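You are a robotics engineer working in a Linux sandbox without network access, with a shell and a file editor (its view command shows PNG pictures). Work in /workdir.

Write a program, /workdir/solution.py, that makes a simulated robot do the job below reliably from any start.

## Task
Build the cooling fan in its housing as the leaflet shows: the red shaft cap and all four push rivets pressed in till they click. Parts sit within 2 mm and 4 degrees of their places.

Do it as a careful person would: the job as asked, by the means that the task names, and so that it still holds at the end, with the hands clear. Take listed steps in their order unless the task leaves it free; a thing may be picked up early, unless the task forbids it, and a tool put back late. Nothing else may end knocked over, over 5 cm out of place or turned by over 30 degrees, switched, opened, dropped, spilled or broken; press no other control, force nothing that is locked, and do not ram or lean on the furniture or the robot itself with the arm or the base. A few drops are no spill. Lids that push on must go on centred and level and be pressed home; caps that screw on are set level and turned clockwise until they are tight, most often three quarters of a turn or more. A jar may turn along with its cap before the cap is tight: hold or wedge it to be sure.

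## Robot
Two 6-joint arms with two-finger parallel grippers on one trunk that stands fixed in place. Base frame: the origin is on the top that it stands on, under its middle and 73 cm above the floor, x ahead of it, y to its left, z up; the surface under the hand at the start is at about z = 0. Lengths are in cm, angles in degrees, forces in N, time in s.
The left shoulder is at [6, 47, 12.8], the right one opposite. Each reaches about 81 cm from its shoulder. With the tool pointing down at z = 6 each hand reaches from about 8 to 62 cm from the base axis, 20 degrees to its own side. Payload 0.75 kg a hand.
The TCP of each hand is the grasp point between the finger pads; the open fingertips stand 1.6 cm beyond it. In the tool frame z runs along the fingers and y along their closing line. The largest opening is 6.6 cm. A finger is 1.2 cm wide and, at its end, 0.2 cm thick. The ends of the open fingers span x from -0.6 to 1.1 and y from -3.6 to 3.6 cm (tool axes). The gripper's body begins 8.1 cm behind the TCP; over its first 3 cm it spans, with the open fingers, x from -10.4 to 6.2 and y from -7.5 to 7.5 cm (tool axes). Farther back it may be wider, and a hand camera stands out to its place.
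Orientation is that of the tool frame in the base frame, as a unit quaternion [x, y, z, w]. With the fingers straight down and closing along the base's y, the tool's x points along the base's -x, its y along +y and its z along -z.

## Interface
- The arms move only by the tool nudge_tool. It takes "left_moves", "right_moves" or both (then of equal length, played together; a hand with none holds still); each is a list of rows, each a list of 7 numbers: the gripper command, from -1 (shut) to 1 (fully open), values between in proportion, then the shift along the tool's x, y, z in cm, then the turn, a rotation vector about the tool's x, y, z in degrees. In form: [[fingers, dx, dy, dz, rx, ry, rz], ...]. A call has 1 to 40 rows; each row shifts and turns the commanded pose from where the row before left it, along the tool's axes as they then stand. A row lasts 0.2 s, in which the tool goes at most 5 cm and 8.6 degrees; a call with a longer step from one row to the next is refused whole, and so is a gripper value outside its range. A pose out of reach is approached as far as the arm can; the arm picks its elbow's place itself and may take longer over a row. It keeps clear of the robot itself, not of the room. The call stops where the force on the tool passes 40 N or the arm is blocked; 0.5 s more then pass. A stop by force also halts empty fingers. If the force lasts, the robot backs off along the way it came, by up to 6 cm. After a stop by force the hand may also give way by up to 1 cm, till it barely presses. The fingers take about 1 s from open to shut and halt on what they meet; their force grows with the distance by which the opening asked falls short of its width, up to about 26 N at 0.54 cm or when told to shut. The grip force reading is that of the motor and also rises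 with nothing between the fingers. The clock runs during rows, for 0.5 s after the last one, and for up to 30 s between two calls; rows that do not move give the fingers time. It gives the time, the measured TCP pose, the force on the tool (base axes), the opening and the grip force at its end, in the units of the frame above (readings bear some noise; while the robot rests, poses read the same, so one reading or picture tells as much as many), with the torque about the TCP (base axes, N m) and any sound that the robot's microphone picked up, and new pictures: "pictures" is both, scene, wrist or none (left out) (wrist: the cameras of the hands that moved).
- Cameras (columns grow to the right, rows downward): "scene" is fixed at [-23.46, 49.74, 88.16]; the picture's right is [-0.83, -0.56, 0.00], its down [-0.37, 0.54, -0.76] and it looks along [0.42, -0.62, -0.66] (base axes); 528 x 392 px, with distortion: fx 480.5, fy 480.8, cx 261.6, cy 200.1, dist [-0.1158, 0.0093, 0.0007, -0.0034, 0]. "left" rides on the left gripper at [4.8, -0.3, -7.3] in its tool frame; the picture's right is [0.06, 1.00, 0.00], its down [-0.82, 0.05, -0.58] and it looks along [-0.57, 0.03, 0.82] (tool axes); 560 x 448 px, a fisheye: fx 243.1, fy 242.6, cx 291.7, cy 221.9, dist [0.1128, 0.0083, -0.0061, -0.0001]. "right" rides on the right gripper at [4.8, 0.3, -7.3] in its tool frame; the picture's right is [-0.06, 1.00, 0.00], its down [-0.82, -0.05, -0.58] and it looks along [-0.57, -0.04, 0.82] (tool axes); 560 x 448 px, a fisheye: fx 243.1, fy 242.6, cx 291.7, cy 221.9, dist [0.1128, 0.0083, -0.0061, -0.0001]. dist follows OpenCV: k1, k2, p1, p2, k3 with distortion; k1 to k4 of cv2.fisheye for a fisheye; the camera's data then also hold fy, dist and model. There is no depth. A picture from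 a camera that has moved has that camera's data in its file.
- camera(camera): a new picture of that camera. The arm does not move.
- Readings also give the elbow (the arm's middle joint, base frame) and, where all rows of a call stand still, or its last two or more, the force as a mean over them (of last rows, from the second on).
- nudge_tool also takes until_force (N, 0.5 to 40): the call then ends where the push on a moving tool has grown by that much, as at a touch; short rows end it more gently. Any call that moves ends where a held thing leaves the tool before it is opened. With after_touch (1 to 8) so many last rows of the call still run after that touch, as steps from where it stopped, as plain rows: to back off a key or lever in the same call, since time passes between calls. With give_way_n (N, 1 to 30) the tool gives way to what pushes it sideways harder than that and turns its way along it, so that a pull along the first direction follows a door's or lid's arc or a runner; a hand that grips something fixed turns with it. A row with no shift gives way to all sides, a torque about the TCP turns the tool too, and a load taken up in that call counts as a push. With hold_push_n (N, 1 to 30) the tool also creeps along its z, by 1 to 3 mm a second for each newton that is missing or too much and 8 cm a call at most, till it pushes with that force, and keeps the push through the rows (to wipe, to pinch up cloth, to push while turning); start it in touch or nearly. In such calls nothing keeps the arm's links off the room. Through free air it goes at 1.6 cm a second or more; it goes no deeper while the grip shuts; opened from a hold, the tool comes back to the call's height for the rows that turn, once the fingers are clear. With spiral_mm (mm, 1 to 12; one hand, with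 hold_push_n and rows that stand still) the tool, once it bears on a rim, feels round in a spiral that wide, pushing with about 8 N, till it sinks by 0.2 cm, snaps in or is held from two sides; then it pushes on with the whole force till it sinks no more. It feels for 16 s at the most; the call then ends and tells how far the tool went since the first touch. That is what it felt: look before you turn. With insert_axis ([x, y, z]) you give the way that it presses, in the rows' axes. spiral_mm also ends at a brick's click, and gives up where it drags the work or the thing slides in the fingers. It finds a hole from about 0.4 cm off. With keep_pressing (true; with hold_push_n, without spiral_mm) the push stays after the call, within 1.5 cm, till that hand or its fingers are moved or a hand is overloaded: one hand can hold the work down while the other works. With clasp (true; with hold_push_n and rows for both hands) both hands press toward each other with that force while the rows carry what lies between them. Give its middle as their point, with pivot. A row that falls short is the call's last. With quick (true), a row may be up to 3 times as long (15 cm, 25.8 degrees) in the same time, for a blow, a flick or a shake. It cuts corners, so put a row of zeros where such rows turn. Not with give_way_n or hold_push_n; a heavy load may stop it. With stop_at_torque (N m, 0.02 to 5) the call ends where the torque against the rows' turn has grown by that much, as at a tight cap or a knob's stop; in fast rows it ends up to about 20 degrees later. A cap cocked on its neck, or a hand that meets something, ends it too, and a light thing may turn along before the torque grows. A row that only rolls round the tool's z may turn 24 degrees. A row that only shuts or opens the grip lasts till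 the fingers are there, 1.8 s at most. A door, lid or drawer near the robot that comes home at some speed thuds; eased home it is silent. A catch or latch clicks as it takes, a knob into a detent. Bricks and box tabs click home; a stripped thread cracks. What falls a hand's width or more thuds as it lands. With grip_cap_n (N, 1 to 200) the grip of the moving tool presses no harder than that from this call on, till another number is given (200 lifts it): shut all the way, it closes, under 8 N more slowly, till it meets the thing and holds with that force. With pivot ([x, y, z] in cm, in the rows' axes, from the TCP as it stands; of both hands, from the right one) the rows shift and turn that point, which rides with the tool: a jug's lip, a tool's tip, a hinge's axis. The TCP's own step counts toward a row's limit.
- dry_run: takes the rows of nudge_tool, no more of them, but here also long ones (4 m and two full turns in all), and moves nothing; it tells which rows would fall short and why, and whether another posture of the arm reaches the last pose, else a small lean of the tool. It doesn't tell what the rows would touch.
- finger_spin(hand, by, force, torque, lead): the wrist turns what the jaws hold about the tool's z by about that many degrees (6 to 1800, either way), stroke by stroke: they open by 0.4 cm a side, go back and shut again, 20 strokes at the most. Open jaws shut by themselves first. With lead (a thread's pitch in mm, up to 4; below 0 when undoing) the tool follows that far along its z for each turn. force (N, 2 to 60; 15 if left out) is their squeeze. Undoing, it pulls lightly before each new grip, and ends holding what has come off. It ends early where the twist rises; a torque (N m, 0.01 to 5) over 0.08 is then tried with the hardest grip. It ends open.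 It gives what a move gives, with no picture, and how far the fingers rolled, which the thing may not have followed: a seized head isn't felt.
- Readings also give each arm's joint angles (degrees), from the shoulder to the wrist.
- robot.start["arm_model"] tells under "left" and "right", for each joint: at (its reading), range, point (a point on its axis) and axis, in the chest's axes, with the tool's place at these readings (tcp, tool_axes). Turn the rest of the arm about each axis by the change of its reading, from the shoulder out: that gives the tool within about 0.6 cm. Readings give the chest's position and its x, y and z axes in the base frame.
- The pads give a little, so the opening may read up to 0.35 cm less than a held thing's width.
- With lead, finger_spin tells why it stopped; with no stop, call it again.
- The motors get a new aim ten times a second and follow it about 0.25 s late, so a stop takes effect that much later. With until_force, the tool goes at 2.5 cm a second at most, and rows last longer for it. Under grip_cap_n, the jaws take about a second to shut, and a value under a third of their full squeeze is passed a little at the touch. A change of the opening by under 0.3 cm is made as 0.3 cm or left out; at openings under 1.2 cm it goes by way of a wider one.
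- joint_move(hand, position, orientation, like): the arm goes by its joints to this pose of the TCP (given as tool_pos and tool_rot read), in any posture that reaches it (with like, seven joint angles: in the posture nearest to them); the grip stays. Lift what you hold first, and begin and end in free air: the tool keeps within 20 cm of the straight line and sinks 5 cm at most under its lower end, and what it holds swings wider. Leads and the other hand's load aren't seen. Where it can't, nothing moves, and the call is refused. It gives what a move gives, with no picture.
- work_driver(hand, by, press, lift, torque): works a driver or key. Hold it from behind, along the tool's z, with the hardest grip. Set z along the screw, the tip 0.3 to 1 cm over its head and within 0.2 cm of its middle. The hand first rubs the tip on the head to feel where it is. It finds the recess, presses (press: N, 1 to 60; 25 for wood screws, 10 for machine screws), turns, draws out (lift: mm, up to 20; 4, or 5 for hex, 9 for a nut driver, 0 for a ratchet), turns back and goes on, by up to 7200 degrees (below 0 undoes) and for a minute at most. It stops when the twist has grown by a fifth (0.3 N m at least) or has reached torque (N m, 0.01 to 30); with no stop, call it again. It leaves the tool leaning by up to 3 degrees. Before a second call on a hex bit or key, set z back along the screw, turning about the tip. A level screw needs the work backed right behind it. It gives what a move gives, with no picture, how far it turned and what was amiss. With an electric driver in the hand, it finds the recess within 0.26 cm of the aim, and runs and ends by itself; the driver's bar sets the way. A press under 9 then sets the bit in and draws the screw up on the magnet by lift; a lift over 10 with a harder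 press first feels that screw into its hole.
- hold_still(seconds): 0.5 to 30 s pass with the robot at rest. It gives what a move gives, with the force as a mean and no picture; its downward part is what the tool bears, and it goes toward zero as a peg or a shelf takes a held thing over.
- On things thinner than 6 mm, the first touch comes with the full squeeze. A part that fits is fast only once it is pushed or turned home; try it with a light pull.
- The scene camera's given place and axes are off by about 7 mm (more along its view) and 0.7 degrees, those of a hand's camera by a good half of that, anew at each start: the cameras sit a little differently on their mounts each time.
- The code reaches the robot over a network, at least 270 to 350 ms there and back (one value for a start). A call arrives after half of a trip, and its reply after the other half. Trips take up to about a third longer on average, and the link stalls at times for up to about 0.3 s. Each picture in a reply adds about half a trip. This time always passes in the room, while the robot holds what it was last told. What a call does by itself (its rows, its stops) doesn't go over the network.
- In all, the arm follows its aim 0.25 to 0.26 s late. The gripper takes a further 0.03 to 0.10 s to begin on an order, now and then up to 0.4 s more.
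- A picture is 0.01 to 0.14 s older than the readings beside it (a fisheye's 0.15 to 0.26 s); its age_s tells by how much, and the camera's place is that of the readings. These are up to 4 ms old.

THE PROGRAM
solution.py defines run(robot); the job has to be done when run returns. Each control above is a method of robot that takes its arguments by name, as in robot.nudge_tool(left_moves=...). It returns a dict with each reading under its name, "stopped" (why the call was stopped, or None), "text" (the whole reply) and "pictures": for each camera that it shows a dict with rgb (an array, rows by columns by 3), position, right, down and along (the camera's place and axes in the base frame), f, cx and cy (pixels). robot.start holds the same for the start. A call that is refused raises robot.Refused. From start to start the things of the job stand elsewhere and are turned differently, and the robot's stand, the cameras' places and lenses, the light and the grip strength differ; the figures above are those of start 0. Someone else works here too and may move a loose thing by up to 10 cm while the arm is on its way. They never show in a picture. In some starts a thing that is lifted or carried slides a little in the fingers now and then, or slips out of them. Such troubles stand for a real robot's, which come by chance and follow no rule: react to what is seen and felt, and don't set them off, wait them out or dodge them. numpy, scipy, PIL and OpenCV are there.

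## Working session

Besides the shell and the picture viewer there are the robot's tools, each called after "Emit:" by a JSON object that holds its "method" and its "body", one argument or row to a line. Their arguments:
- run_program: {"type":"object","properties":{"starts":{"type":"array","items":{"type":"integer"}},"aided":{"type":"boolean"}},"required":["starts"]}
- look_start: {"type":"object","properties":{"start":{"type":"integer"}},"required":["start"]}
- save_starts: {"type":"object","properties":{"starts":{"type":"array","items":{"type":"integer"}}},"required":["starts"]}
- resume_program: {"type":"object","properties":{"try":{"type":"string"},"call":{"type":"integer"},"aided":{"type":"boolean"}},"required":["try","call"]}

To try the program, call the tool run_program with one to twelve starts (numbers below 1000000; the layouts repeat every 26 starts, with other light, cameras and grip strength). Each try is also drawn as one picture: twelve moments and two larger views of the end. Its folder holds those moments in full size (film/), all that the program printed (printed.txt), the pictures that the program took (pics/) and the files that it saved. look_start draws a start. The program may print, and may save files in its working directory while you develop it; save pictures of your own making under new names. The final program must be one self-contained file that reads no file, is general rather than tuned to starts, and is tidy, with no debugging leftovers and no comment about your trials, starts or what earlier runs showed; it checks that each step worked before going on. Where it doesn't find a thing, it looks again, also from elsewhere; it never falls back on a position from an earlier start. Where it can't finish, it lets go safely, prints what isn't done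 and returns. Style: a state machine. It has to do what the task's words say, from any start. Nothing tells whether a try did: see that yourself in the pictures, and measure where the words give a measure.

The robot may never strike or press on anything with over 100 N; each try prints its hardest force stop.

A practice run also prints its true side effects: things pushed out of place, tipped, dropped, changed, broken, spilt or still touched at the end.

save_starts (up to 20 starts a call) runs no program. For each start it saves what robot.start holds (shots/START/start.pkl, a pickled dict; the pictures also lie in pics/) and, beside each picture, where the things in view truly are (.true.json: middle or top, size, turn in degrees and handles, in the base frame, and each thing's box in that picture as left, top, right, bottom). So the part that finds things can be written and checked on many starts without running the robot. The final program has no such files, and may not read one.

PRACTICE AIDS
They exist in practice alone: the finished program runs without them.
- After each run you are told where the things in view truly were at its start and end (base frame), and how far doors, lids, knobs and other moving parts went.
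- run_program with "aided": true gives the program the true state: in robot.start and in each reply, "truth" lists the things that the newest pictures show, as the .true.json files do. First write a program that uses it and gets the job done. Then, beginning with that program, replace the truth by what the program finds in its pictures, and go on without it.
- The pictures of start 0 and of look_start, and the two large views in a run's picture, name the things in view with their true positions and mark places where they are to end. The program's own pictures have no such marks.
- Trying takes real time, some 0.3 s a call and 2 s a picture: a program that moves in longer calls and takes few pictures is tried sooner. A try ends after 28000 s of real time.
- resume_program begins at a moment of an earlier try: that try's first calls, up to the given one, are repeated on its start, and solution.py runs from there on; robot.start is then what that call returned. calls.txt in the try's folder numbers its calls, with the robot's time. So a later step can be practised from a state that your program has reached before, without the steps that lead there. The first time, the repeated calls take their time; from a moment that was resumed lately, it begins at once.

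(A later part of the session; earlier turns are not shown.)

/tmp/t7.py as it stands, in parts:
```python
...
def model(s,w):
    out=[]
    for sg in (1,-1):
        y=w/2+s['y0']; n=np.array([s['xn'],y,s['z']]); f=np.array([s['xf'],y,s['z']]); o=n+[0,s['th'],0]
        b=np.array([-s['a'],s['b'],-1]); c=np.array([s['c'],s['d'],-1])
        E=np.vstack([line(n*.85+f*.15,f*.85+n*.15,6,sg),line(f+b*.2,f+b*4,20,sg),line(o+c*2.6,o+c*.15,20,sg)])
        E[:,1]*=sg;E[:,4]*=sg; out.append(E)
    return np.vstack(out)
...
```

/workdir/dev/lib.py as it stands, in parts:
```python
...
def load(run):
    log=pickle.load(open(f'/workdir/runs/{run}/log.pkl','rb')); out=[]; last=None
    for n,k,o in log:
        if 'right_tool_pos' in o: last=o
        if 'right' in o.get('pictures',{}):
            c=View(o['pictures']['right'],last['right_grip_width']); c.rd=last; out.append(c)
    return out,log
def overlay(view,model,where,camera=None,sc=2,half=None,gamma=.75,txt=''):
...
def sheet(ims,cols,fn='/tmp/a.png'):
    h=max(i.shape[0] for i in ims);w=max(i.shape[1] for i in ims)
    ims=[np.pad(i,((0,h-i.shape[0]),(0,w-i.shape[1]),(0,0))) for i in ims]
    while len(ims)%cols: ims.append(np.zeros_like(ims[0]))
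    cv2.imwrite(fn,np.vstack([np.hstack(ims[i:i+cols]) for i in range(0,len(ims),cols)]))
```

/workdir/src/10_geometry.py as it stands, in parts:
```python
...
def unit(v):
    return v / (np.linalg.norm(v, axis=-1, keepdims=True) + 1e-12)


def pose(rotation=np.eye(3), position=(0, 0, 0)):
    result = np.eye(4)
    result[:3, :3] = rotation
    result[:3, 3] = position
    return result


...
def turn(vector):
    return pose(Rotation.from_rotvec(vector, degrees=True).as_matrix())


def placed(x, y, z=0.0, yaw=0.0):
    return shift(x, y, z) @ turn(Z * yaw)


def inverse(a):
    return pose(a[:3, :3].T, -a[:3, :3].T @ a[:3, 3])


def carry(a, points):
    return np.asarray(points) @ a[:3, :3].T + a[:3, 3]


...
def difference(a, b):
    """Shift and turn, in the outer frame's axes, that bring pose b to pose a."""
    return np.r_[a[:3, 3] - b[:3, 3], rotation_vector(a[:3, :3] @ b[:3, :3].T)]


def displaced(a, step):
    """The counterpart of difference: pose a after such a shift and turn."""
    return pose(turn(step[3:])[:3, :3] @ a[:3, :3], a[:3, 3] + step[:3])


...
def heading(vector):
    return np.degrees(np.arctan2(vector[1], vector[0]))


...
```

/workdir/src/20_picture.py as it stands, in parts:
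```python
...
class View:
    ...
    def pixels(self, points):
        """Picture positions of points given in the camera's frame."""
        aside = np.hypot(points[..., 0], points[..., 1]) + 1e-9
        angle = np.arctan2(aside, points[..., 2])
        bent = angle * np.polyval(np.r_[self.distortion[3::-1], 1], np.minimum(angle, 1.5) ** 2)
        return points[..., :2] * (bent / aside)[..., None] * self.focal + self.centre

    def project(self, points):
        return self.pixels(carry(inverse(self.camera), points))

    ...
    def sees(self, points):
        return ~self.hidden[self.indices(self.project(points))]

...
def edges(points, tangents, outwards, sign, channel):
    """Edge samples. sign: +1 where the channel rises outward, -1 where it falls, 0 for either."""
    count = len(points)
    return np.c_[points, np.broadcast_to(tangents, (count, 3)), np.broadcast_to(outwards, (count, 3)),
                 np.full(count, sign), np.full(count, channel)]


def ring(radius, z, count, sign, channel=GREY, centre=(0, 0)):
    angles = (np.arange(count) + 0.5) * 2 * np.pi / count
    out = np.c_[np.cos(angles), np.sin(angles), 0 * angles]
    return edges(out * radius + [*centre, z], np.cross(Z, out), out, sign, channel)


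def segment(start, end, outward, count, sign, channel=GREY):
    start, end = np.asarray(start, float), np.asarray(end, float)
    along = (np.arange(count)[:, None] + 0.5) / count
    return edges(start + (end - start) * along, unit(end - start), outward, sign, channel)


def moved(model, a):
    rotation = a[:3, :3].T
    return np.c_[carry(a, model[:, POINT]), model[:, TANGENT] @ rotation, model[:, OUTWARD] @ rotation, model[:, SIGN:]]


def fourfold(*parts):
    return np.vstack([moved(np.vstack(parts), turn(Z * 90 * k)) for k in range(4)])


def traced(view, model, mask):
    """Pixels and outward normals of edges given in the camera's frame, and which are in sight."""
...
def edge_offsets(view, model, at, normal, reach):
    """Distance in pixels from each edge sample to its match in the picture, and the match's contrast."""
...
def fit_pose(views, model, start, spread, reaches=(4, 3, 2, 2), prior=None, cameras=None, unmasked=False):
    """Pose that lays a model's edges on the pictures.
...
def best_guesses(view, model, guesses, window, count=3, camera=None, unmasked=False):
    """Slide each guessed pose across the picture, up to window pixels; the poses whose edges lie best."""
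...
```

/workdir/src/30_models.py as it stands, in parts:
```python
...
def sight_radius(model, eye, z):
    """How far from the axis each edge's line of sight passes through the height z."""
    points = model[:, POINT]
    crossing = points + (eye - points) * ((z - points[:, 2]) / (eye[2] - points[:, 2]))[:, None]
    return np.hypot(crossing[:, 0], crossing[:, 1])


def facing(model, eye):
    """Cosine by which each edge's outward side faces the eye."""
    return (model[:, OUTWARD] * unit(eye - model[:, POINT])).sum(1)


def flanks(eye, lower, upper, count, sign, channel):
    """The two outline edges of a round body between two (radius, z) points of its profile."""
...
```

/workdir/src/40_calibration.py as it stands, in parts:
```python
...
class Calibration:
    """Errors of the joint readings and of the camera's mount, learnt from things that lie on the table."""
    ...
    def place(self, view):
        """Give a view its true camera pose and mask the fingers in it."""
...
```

View /tmp/a.png

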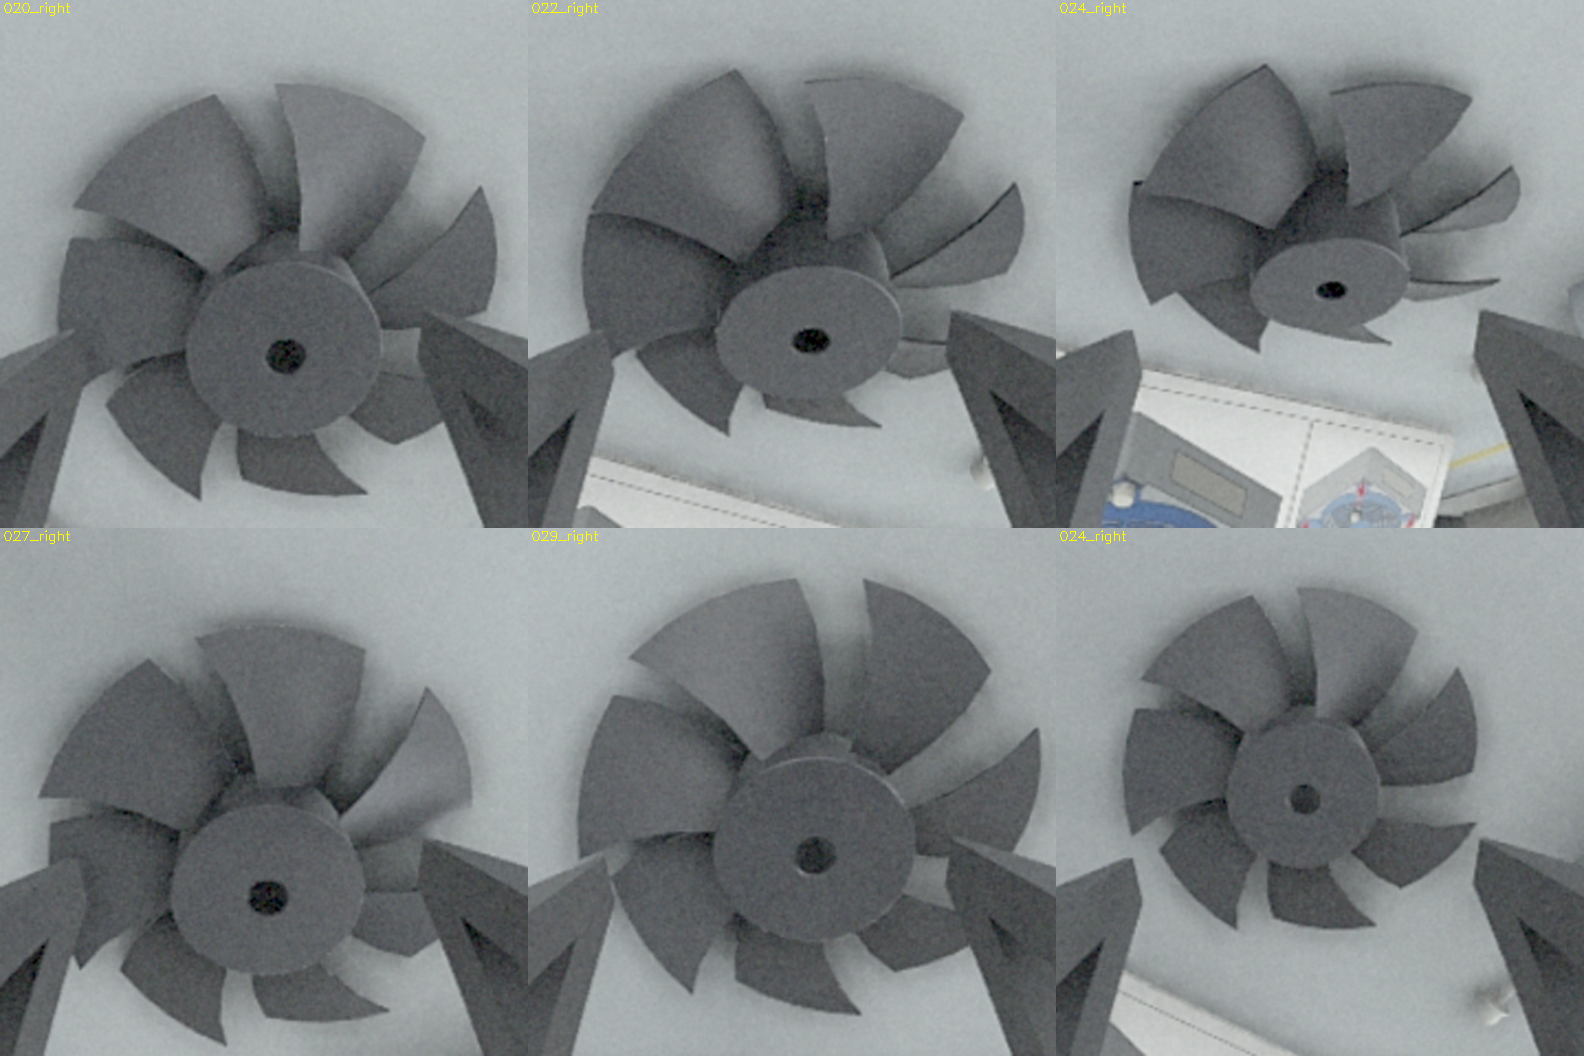

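View /tmp/b.png

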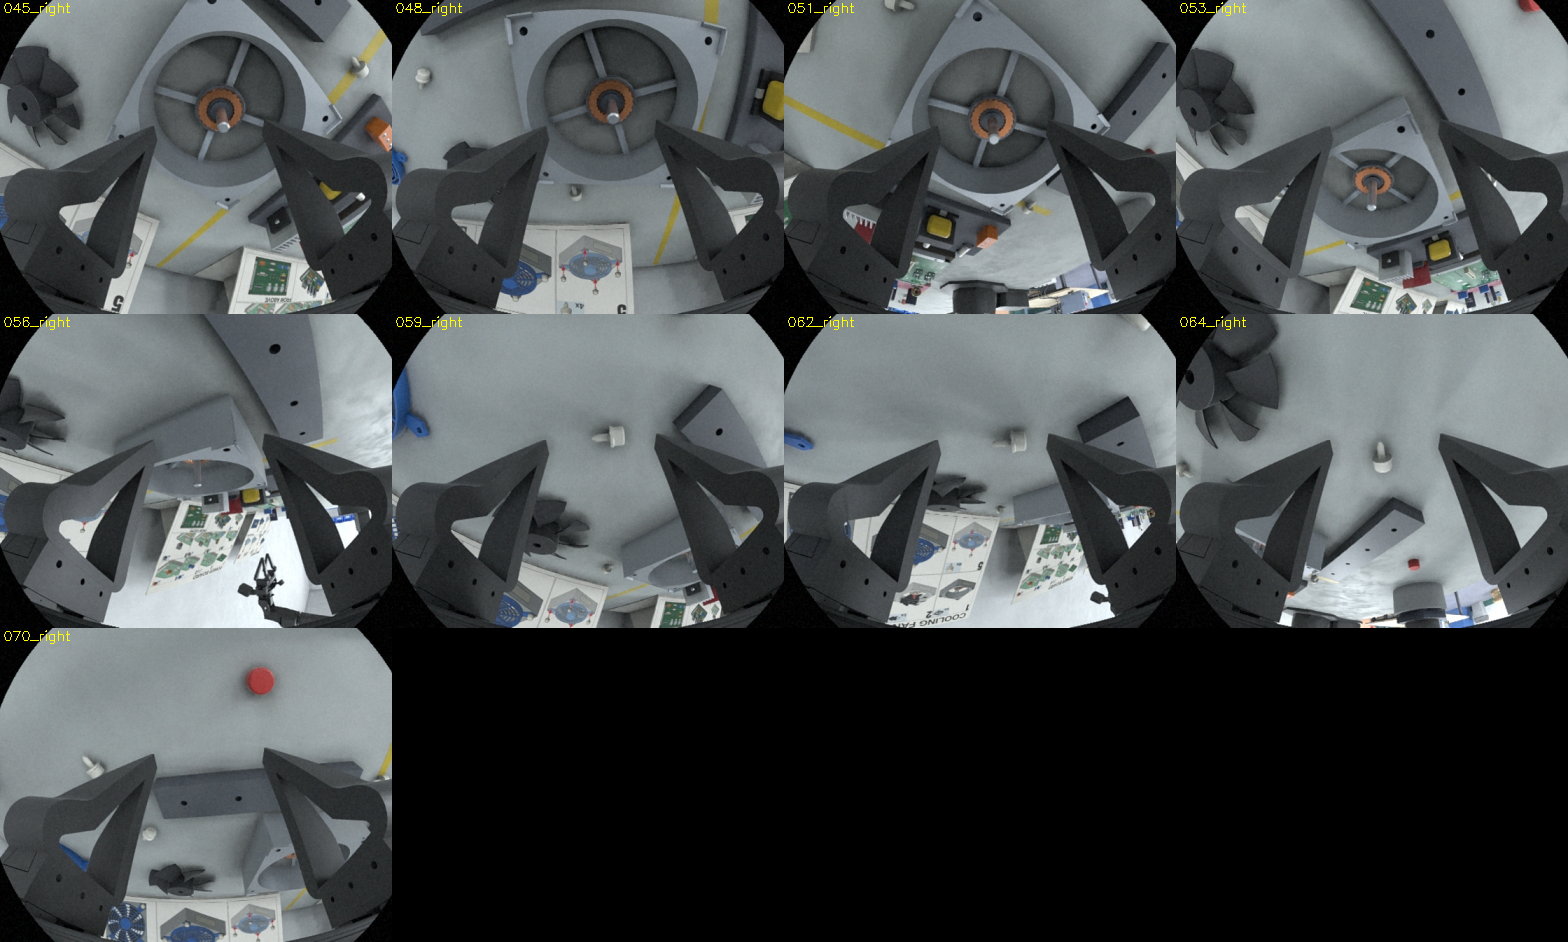

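```bash
cd /workdir && cat >> dev/lib.py <<'EOF'
ARM=Arm([6,-47,12.8])
def cal0():
    g,m,o=pickle.load(open('/workdir/dev/cal_006_start0.pkl','rb')); c=Calibration(ARM,g); c.mount=m; c.offsets=o; return c
def byname(run,cal):
    views,_=load(run); names=sorted(f[-13:-10] for f in glob.glob(f'/workdir/runs/{run}/pics/*_right.png'))
    return {n:cal.place(v) for n,v in zip(names,views)}
def shapefit(views,make,p0,where,sd,spread=(1,1,.05,.1,.1,5),reaches=(5,4,3,2,2,2),own=(.04,.04,.04,.1,.1,.1),signs=True):
    """joint fit of shape parameters p, a common pose and small per-view corrections"""
    p=np.array(p0,float); n=len(p); x=np.r_[p,np.zeros(6+6*len(views))]
    def local(x,i): return inverse(views[i].camera)@displaced(displaced(where,x[n:n+6]),x[n+6+6*i:n+12+6*i])
    for reach in reaches:
        data=[]
        for i,v in enumerate(views):
            L=local(x,i); eye=inverse(L)[:3,3]; E,keep=make(x[:n],eye); E=moved(E,L); at,nr,ok=traced(v,E,v.hidden); ok&=keep
            m,c=edge_offsets(v,E,at,nr,reach); w=np.clip((c-.008)/.03,0,1)*ok
            data.append((eye,at+nr*m[:,None],nr,np.sqrt(w)))
        def res(x):
            r=[(x[:n]-p)/sd,x[n:n+6]/spread,x[n+6:]/np.tile(own,len(views))]
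            for i,(eye,t,nr,w) in enumerate(data):
                r.append(w*((views[i].pixels(carry(local(x,i),make(x[:n],eye)[0][:,POINT]))-t)*nr).sum(1)/.5)
            return np.concatenate(r)
        x=least_squares(res,x,loss='cauchy',f_scale=reach*.5,max_nfev=8).x
    return x[:n],[views[i].camera@local(x,i) for i in range(len(views))]
EOF
cat > /tmp/t2.py <<'EOF'
exec(open('/workdir/dev/lib.py').read())
cal=cal0(); V=byname('005_start0',cal); W=byname('004_start0',cal)
def tri(obs):
    r=least_squares(lambda p:np.concatenate([V[k].project(p)-(np.array(u)/2.2+[185-.27,30-.27]) for k,u in obs]),[37,-20,1.]); return r.x,np.abs(r.fun).max()
P={n:tri(list(zip(['020','022','024'],u))) for n,u in dict(hole=[(286,356),(283,341),(275,290)],A=[(277,84),(278,82),(275,93)],B=[(425,137),(435,116),(416,99)],root=[(302,250),(301,234),(294,205)],
   A2=[(75,206),(62,213),(85,190)],B2=[(216,94),(208,69),(210,64)],root2=[(212,275),(209,260),(217,228)]).items()}
c=P['hole'][0]
for n,(p,e) in P.items(): print(n,p,round(e,2),'r',np.hypot(*(p-c)[:2]).round(2),'ang',heading(p-c).round(1))
EOF
python /tmp/t2.py
```

```text
hole [ 36.95 -19.82   2.37] 0.59 r 0.0 ang 0.0
A [ 32.68 -23.01   1.39] 1.29 r 5.33 ang -143.2
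B [ 31.62 -19.65   0.14] 0.74 r 5.33 ang 178.2
root [ 35.08 -20.6    1.18] 0.63 r 2.02 ang -157.2
A2 [ 36.84 -25.17   1.51] 2.06 r 5.35 ang -91.1
B2 [ 33.51 -23.89   0.04] 1.06 r 5.33 ang -130.2
root2 [ 36.56 -21.94   1.42] 1.06 r 2.16 ang -100.4
```

```bash
cd /workdir && cat > /tmp/t2.py <<'EOF'
exec(open('/workdir/dev/lib.py').read())
cal=cal0(); V=byname('005_start0',cal); W=byname('004_start0',cal)
def curve(r,a,z,out,sign):
    a=np.radians(a); P=np.c_[r*np.cos(a),r*np.sin(a),z+0*a]; T=unit(np.gradient(P,axis=0))
    rad=np.c_[np.cos(a),np.sin(a),0*a]; O=rad if out==0 else out*np.cross(Z,rad)
    return edges(P,T,O,sign,GREY)
def make(p,eye):
    R,zt,zb,span,u1,u2,l1,l2,hr,ht,hole,zm=p
    v=np.linspace(.08,.92,8); u=np.linspace(.06,.7,6)
    one=np.vstack([curve(R+0*v,-span*v,zt+(zb-zt)*v+zm*v*(1-v),0,1),curve(R-u*(R-2),u1*u+u2*u*u,zt,1,1),curve(R-u*(R-2),-span+l1*u+l2*u*u,zb,-1,1)])
    B=np.vstack([moved(one,turn(Z*360/7*k)) for k in range(7)])
    E=np.vstack([B,ring(hr,ht,40,0),ring(hole,ht,16,1)])
    return E,np.r_[sight_radius(B,eye,2.4)>2.1,np.ones(56,bool)]
vs=[V[k] for k in('020','022','024','027','029')]+[W['024'],W['022']]
p,poses=shapefit(vs,make,[5.35,1.4,.1,39,-20,8,-5,10,2,2.4,.37,0],placed(36.95,-19.82,0,-143),np.array([.2,.3,.3,5,10,10,10,10,.3,.05,.1,.5]),reaches=(7,5,4,3,2,2,2))
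print(p,difference(poses[0],np.eye(4)))
sheet([overlay(v,lambda view,eye:(lambda E,k:E[k])(*make(p,eye)),w,sc=2.2,half=115,gamma=.5) for v,w in zip(vs[:6],poses)],3)
EOF
python /tmp/t2.py
```

```text
[  5.37   1.47   0.19  39.18 -16.6    5.09 -17.     5.69   2.1    2.39   0.42   0.16] [  36.96  -19.81   -0.      0.51   -0.04 -142.73]
```

View /tmp/a.png

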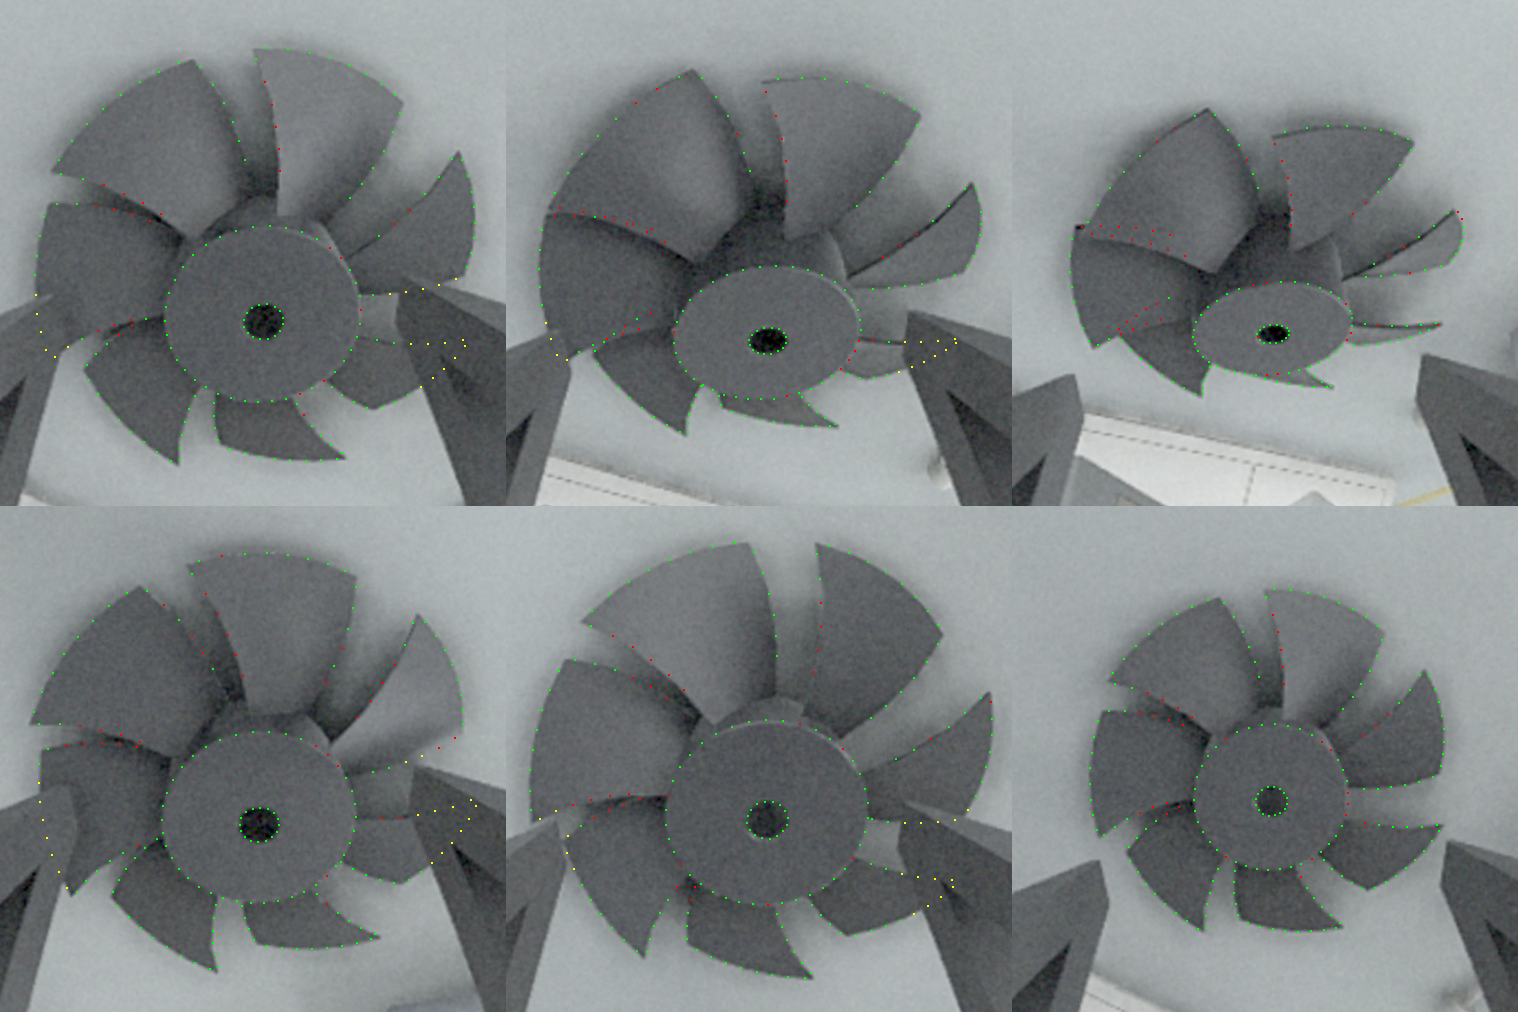

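```bash
cd /workdir && cat > /tmp/t2.py <<'EOF'
exec(open('/workdir/dev/lib.py').read())
cal=cal0(); V=byname('005_start0',cal); W=byname('004_start0',cal)
def make(p,eye):
    R,zt,Ri,kr,kt,et,tip,sx,sy,by,hole,sw,r2,w2=p
    half=np.vstack([segment([6.0,by,et],[sx,sy,et],Y,5,-1,BLUE),segment([sx,sy,et],[tip,0,et],unit(X+Y),4,-1,BLUE)])
    ear=np.vstack([half,moved(half,pose(np.diag([1,-1,1]))),ring(hole,et,8,1,GREY,(7.425,0))])
    ears=fourfold(moved(ear,turn(Z*45)))
    rim=ring(R,zt,64,-1,BLUE); foot=ring(R,0,64,-1,BLUE)
    inner=ring(Ri,zt,32,1,BLUE)
    knob=ring(kr,kt,28,-1,GREY)
    sp=np.vstack([segment([2.4,s*sw,zt],[5.3,s*sw,zt],Y*s,4,-1,GREY) for s in(1,-1)]); sp=fourfold(sp,moved(sp,turn(Z*45)))
    E=np.vstack([ears,rim,foot,inner,knob,sp])
    keep=np.r_[sight_radius(ears,eye,zt)>R+.1,facing(rim,eye)<.1,facing(foot,eye)>.1,np.ones(32+28,bool),sight_radius(sp,eye,kt)>kr+.1]
    return E,keep
vs=[V[k] for k in('003','006','008','010','013','016')]+[W['028'],W['030']]
w0=placed(31.7,-41.7,0,-52)
mdl=lambda p:(lambda view,eye:(lambda E,k:E[k])(*make(p,eye)))
p0=[5.7,1.4,5.42,1.7,2.7,.3,8.4,7.45,.93,.7,.24,.1,0,0]
for a in (0,45):
  f=fit_pose(vs[:1],mdl(p0),best_guesses(vs[0],mdl(p0),[w0@turn(Z*(a+b)) for b in(-3,0,3)],20,1)[0],[1,1,.2,1,1,5]); print(a,f.share)
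  if a==0 or f.share>best.share: best=f
p,poses=shapefit(vs,make,p0,best.pose,np.array([.1,.2,.1,.1,.05,.05,.2,.2,.2,.2,.1,.05,1,1]),spread=(1,1,.2,.5,.5,5),reaches=(3,3,2,2,2))
print(p,difference(poses[0],np.eye(4)))
sheet([overlay(v,mdl(p),w,sc=1.8,half=140,gamma=.7) for v,w in zip(vs[:6],poses)],3)
EOF
python /tmp/t2.py;  python - <<'EOF'
import cv2,numpy as np
ims=[]
for f,(x,y) in [('005_start0/pics/059',(313,174)),('005_start0/pics/062',(328,183)),('005_start0/pics/064',(295,205)),('005_start0/pics/070',(133,198)),('005_start0/pics/070',(214,293)),('005_start0/pics/070',(372,76)),('004_start0/pics/042',(297,155)),('004_start0/pics/034',(241,40)),('005_start0/pics/042',(126,147)),('005_start0/pics/045',(513,95))]:
    im=np.pad(cv2.imread(f'/workdir/runs/{f}_right.png'),((40,40),(40,40),(0,0)))[y+5:y+75,x+5:x+75]; ims.append(cv2.resize(im,None,fx=4.4,fy=4.4,interpolation=cv2.INTER_CUBIC))
cv2.imwrite('/tmp/b.png',np.vstack([np.hstack(ims[:5]),np.hstack(ims[5:])]))
EOF
```

```text
0 0.7478991596638656
45 0.5413223140495868
[ 5.7   1.31  5.43  1.69  2.45  0.39  8.35  7.42  0.93  0.66  0.26  0.13 -0.    0.  ] [ 31.43 -41.69   0.16   0.15  -0.19 -52.45]
```

View /tmp/a.png

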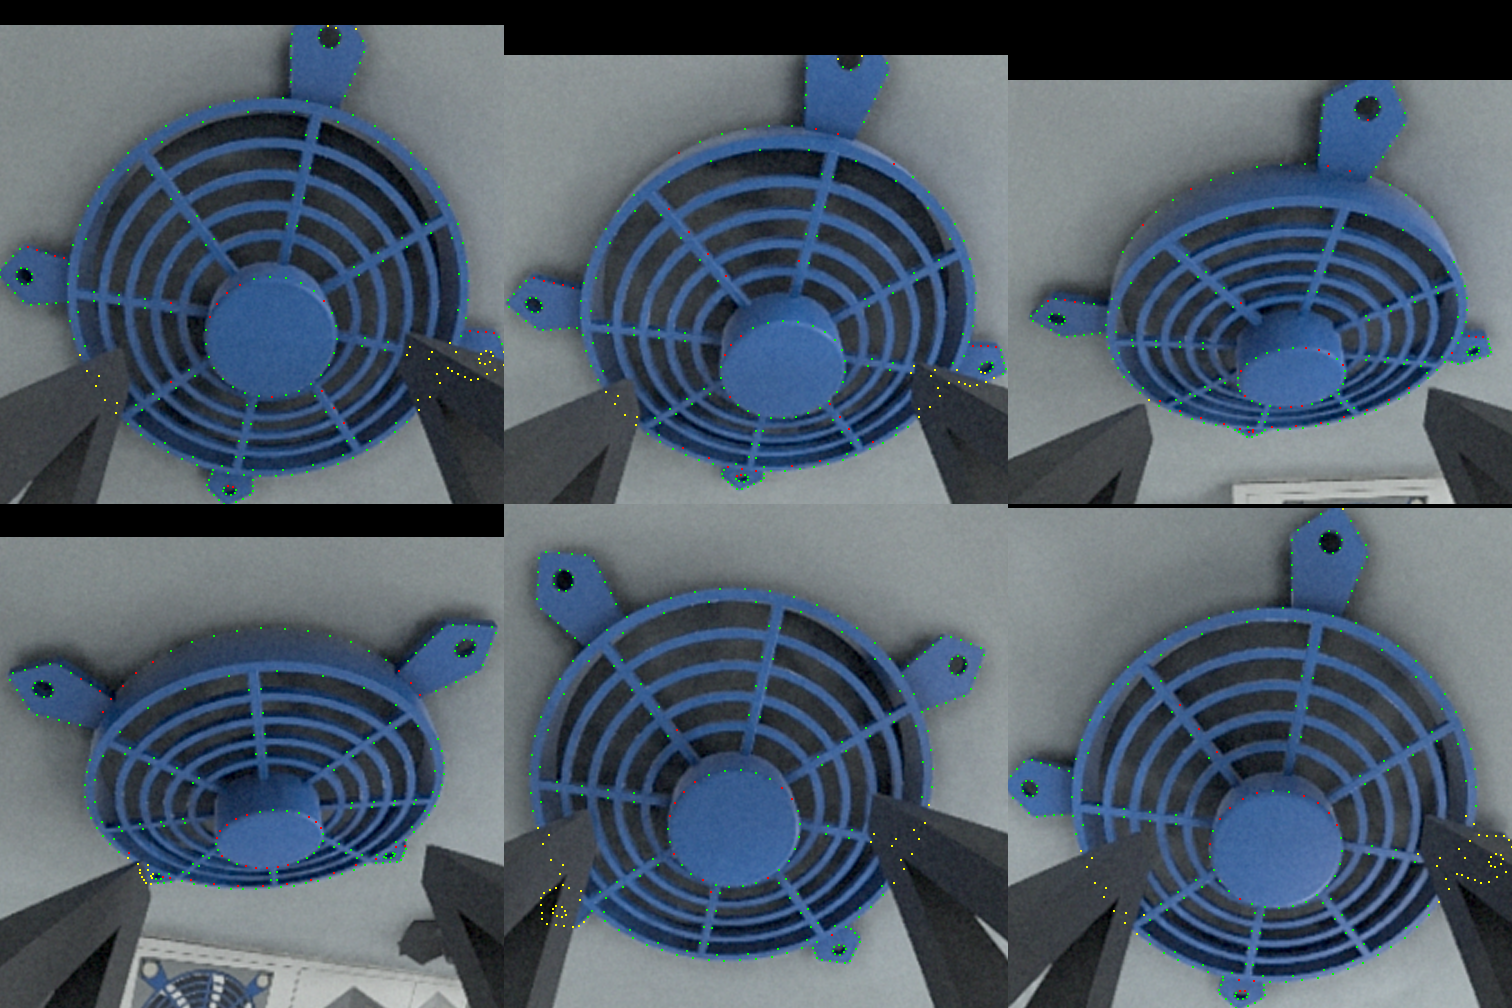

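View /tmp/b.png

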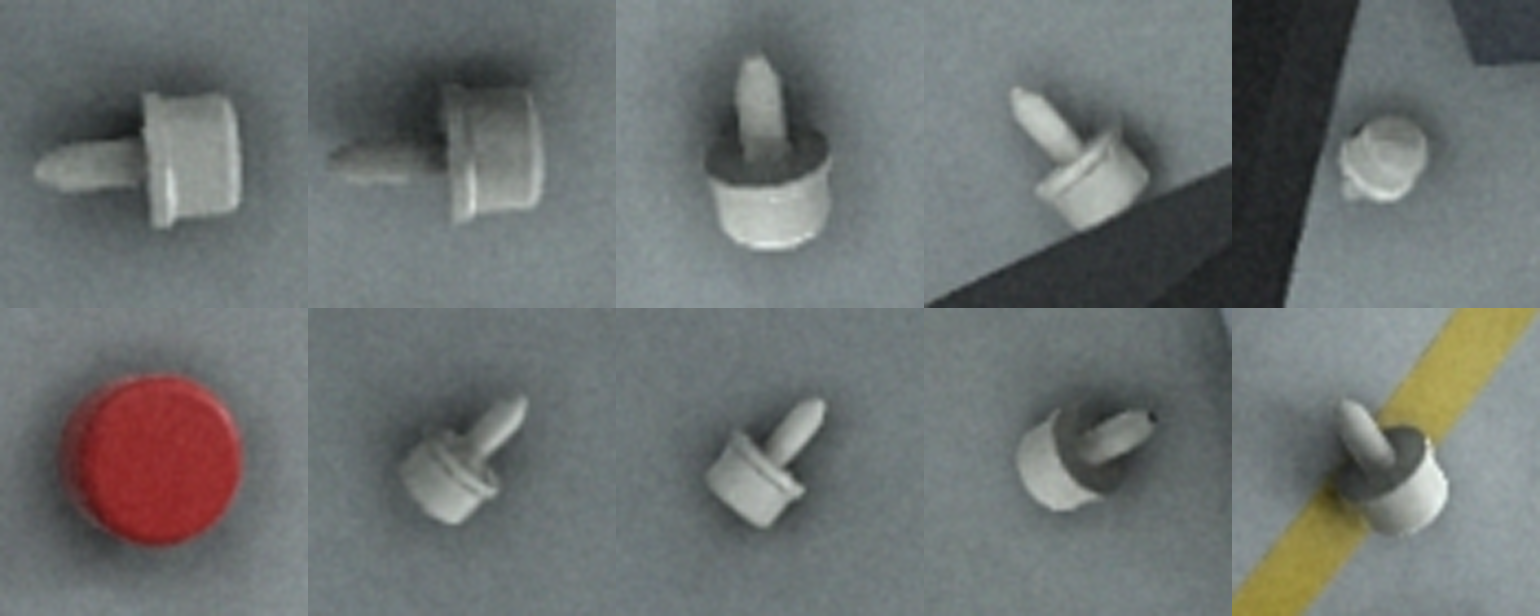

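```bash
cd /workdir && cat > /tmp/t2.py <<'EOF'
exec(open('/workdir/dev/lib.py').read())
cal=cal0(); V=byname('005_start0',cal); W=byname('004_start0',cal)
def meets(model, eye, cylinders, beyond=0.0):
    points = model[:, POINT]; ray = eye - points
    nearest = -(points[:, :2] * ray[:, :2]).sum(1) / ((ray[:, :2] ** 2).sum(1) + 1e-9)
    hit = np.zeros(len(model), bool)
    for radius, low, high in cylinders:
        ends = np.sort((np.array([low + 0.02, high - 0.02]) - points[:, 2:]) / (ray[:, 2:] + 1e-9), axis=1)
        first, last = np.maximum(ends[:, 0], -beyond), np.minimum(ends[:, 1], 1)
        closest = points[:, :2] + ray[:, :2] * np.clip(nearest, first, last)[:, None]
        hit |= (first < last) & (np.linalg.norm(closest, axis=1) < radius - 0.02)
    return hit
def make(p,eye):
    fr,ft,hr,ht,sr,sl,cone,tr,rr=p
    S=[(fr,0,ft),(hr,0,ht-rr),(sr,-sl+cone,0)]
    rings=np.vstack([ring(fr,0,24,0,CREAM),ring(fr,ft,24,0,CREAM),ring(hr-rr*.3,ht-rr*.3,24,0,CREAM)])
    for k,s in ((slice(0,24),-1),(slice(24,48),1),(slice(48,72),1)): rings[k,OUTWARD]=unit(rings[k,OUTWARD]+Z*s)
    fl=np.vstack([flanks(eye,(hr,ft+.05),(hr,ht-rr),5,0,CREAM),flanks(eye,(sr,-sl+cone),(sr,-.05),6,0,CREAM),flanks(eye,(tr,-sl),(sr,-sl+cone),3,0,CREAM),edges(np.array([[0,0,-sl]]),unit(np.cross(Z,eye)),-Z,0,CREAM)])
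    E=np.vstack([rings,fl])
    keep=np.r_[~meets(rings[:24],eye,S,0 if eye[2]<-1.5 else 1),~meets(rings[24:],eye,S,1),~meets(fl,eye,S)]
    return E,keep
mdl=lambda p:(lambda view,eye:(lambda E,k:E[k])(*make(p,eye)))
p0=[.65,.15,.6,.9,.22,1.2,.3,.07,.08]
def lying(x,y,yaw): return placed(x,y,.65,yaw)@turn(Y*90)
ims=[]
for vs,c in (([V[k] for k in('059','062','064','070')]+[W['034'],W['036']],(24.1,-21.0)),([V[k] for k in('064','070')]+[W['034'],W['036'],W['039'],W['042']],(14.7,-23.1))):
    vs=[v for v in vs if v.sees(np.array([*c,.6]))]
    gs=best_guesses(vs[0],mdl(p0),[lying(*c,a) for a in range(0,360,15)],14,4)
    fs=[fit_pose(vs[:1],mdl(p0),g,[.5,.5,.03,2,2,20],(3,2,2,2)) for g in gs]; best=max(fs,key=lambda f:f.matched); print([(f.matched,round(heading(f.pose[:3,2]))) for f in fs])
    p,poses=shapefit(vs,make,p0,best.pose,np.array([.05,.05,.05,.05,.05,.05,.1,.05,.05]),spread=(1,1,.2,5,5,15),reaches=(3,3,2,2,2),own=(.08,.08,.08,.1,.1,.1))
    print(p,poses[0][:3,3],poses[0][:3,2])
    ims+=[overlay(v,mdl(p),w,sc=4,half=38,gamma=.9) for v,w in zip(vs,poses)]
sheet(ims,5)
EOF
python /tmp/t2.py
```

```text
[(62, 133), (30, 124), (53, -47), (35, 59)]
[0.67 0.19 0.62 0.92 0.23 1.16 0.31 0.08 0.17] [ 23.81 -20.89   0.8 ] [-0.68  0.73 -0.01]
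[(38, 21), (40, 21), (34, -135), (31, 12)]
[0.67 0.18 0.65 1.39 0.22 1.2  0.31 0.06 1.47] [ 14.75 -23.03   0.51] [0.93 0.35 0.07]
```

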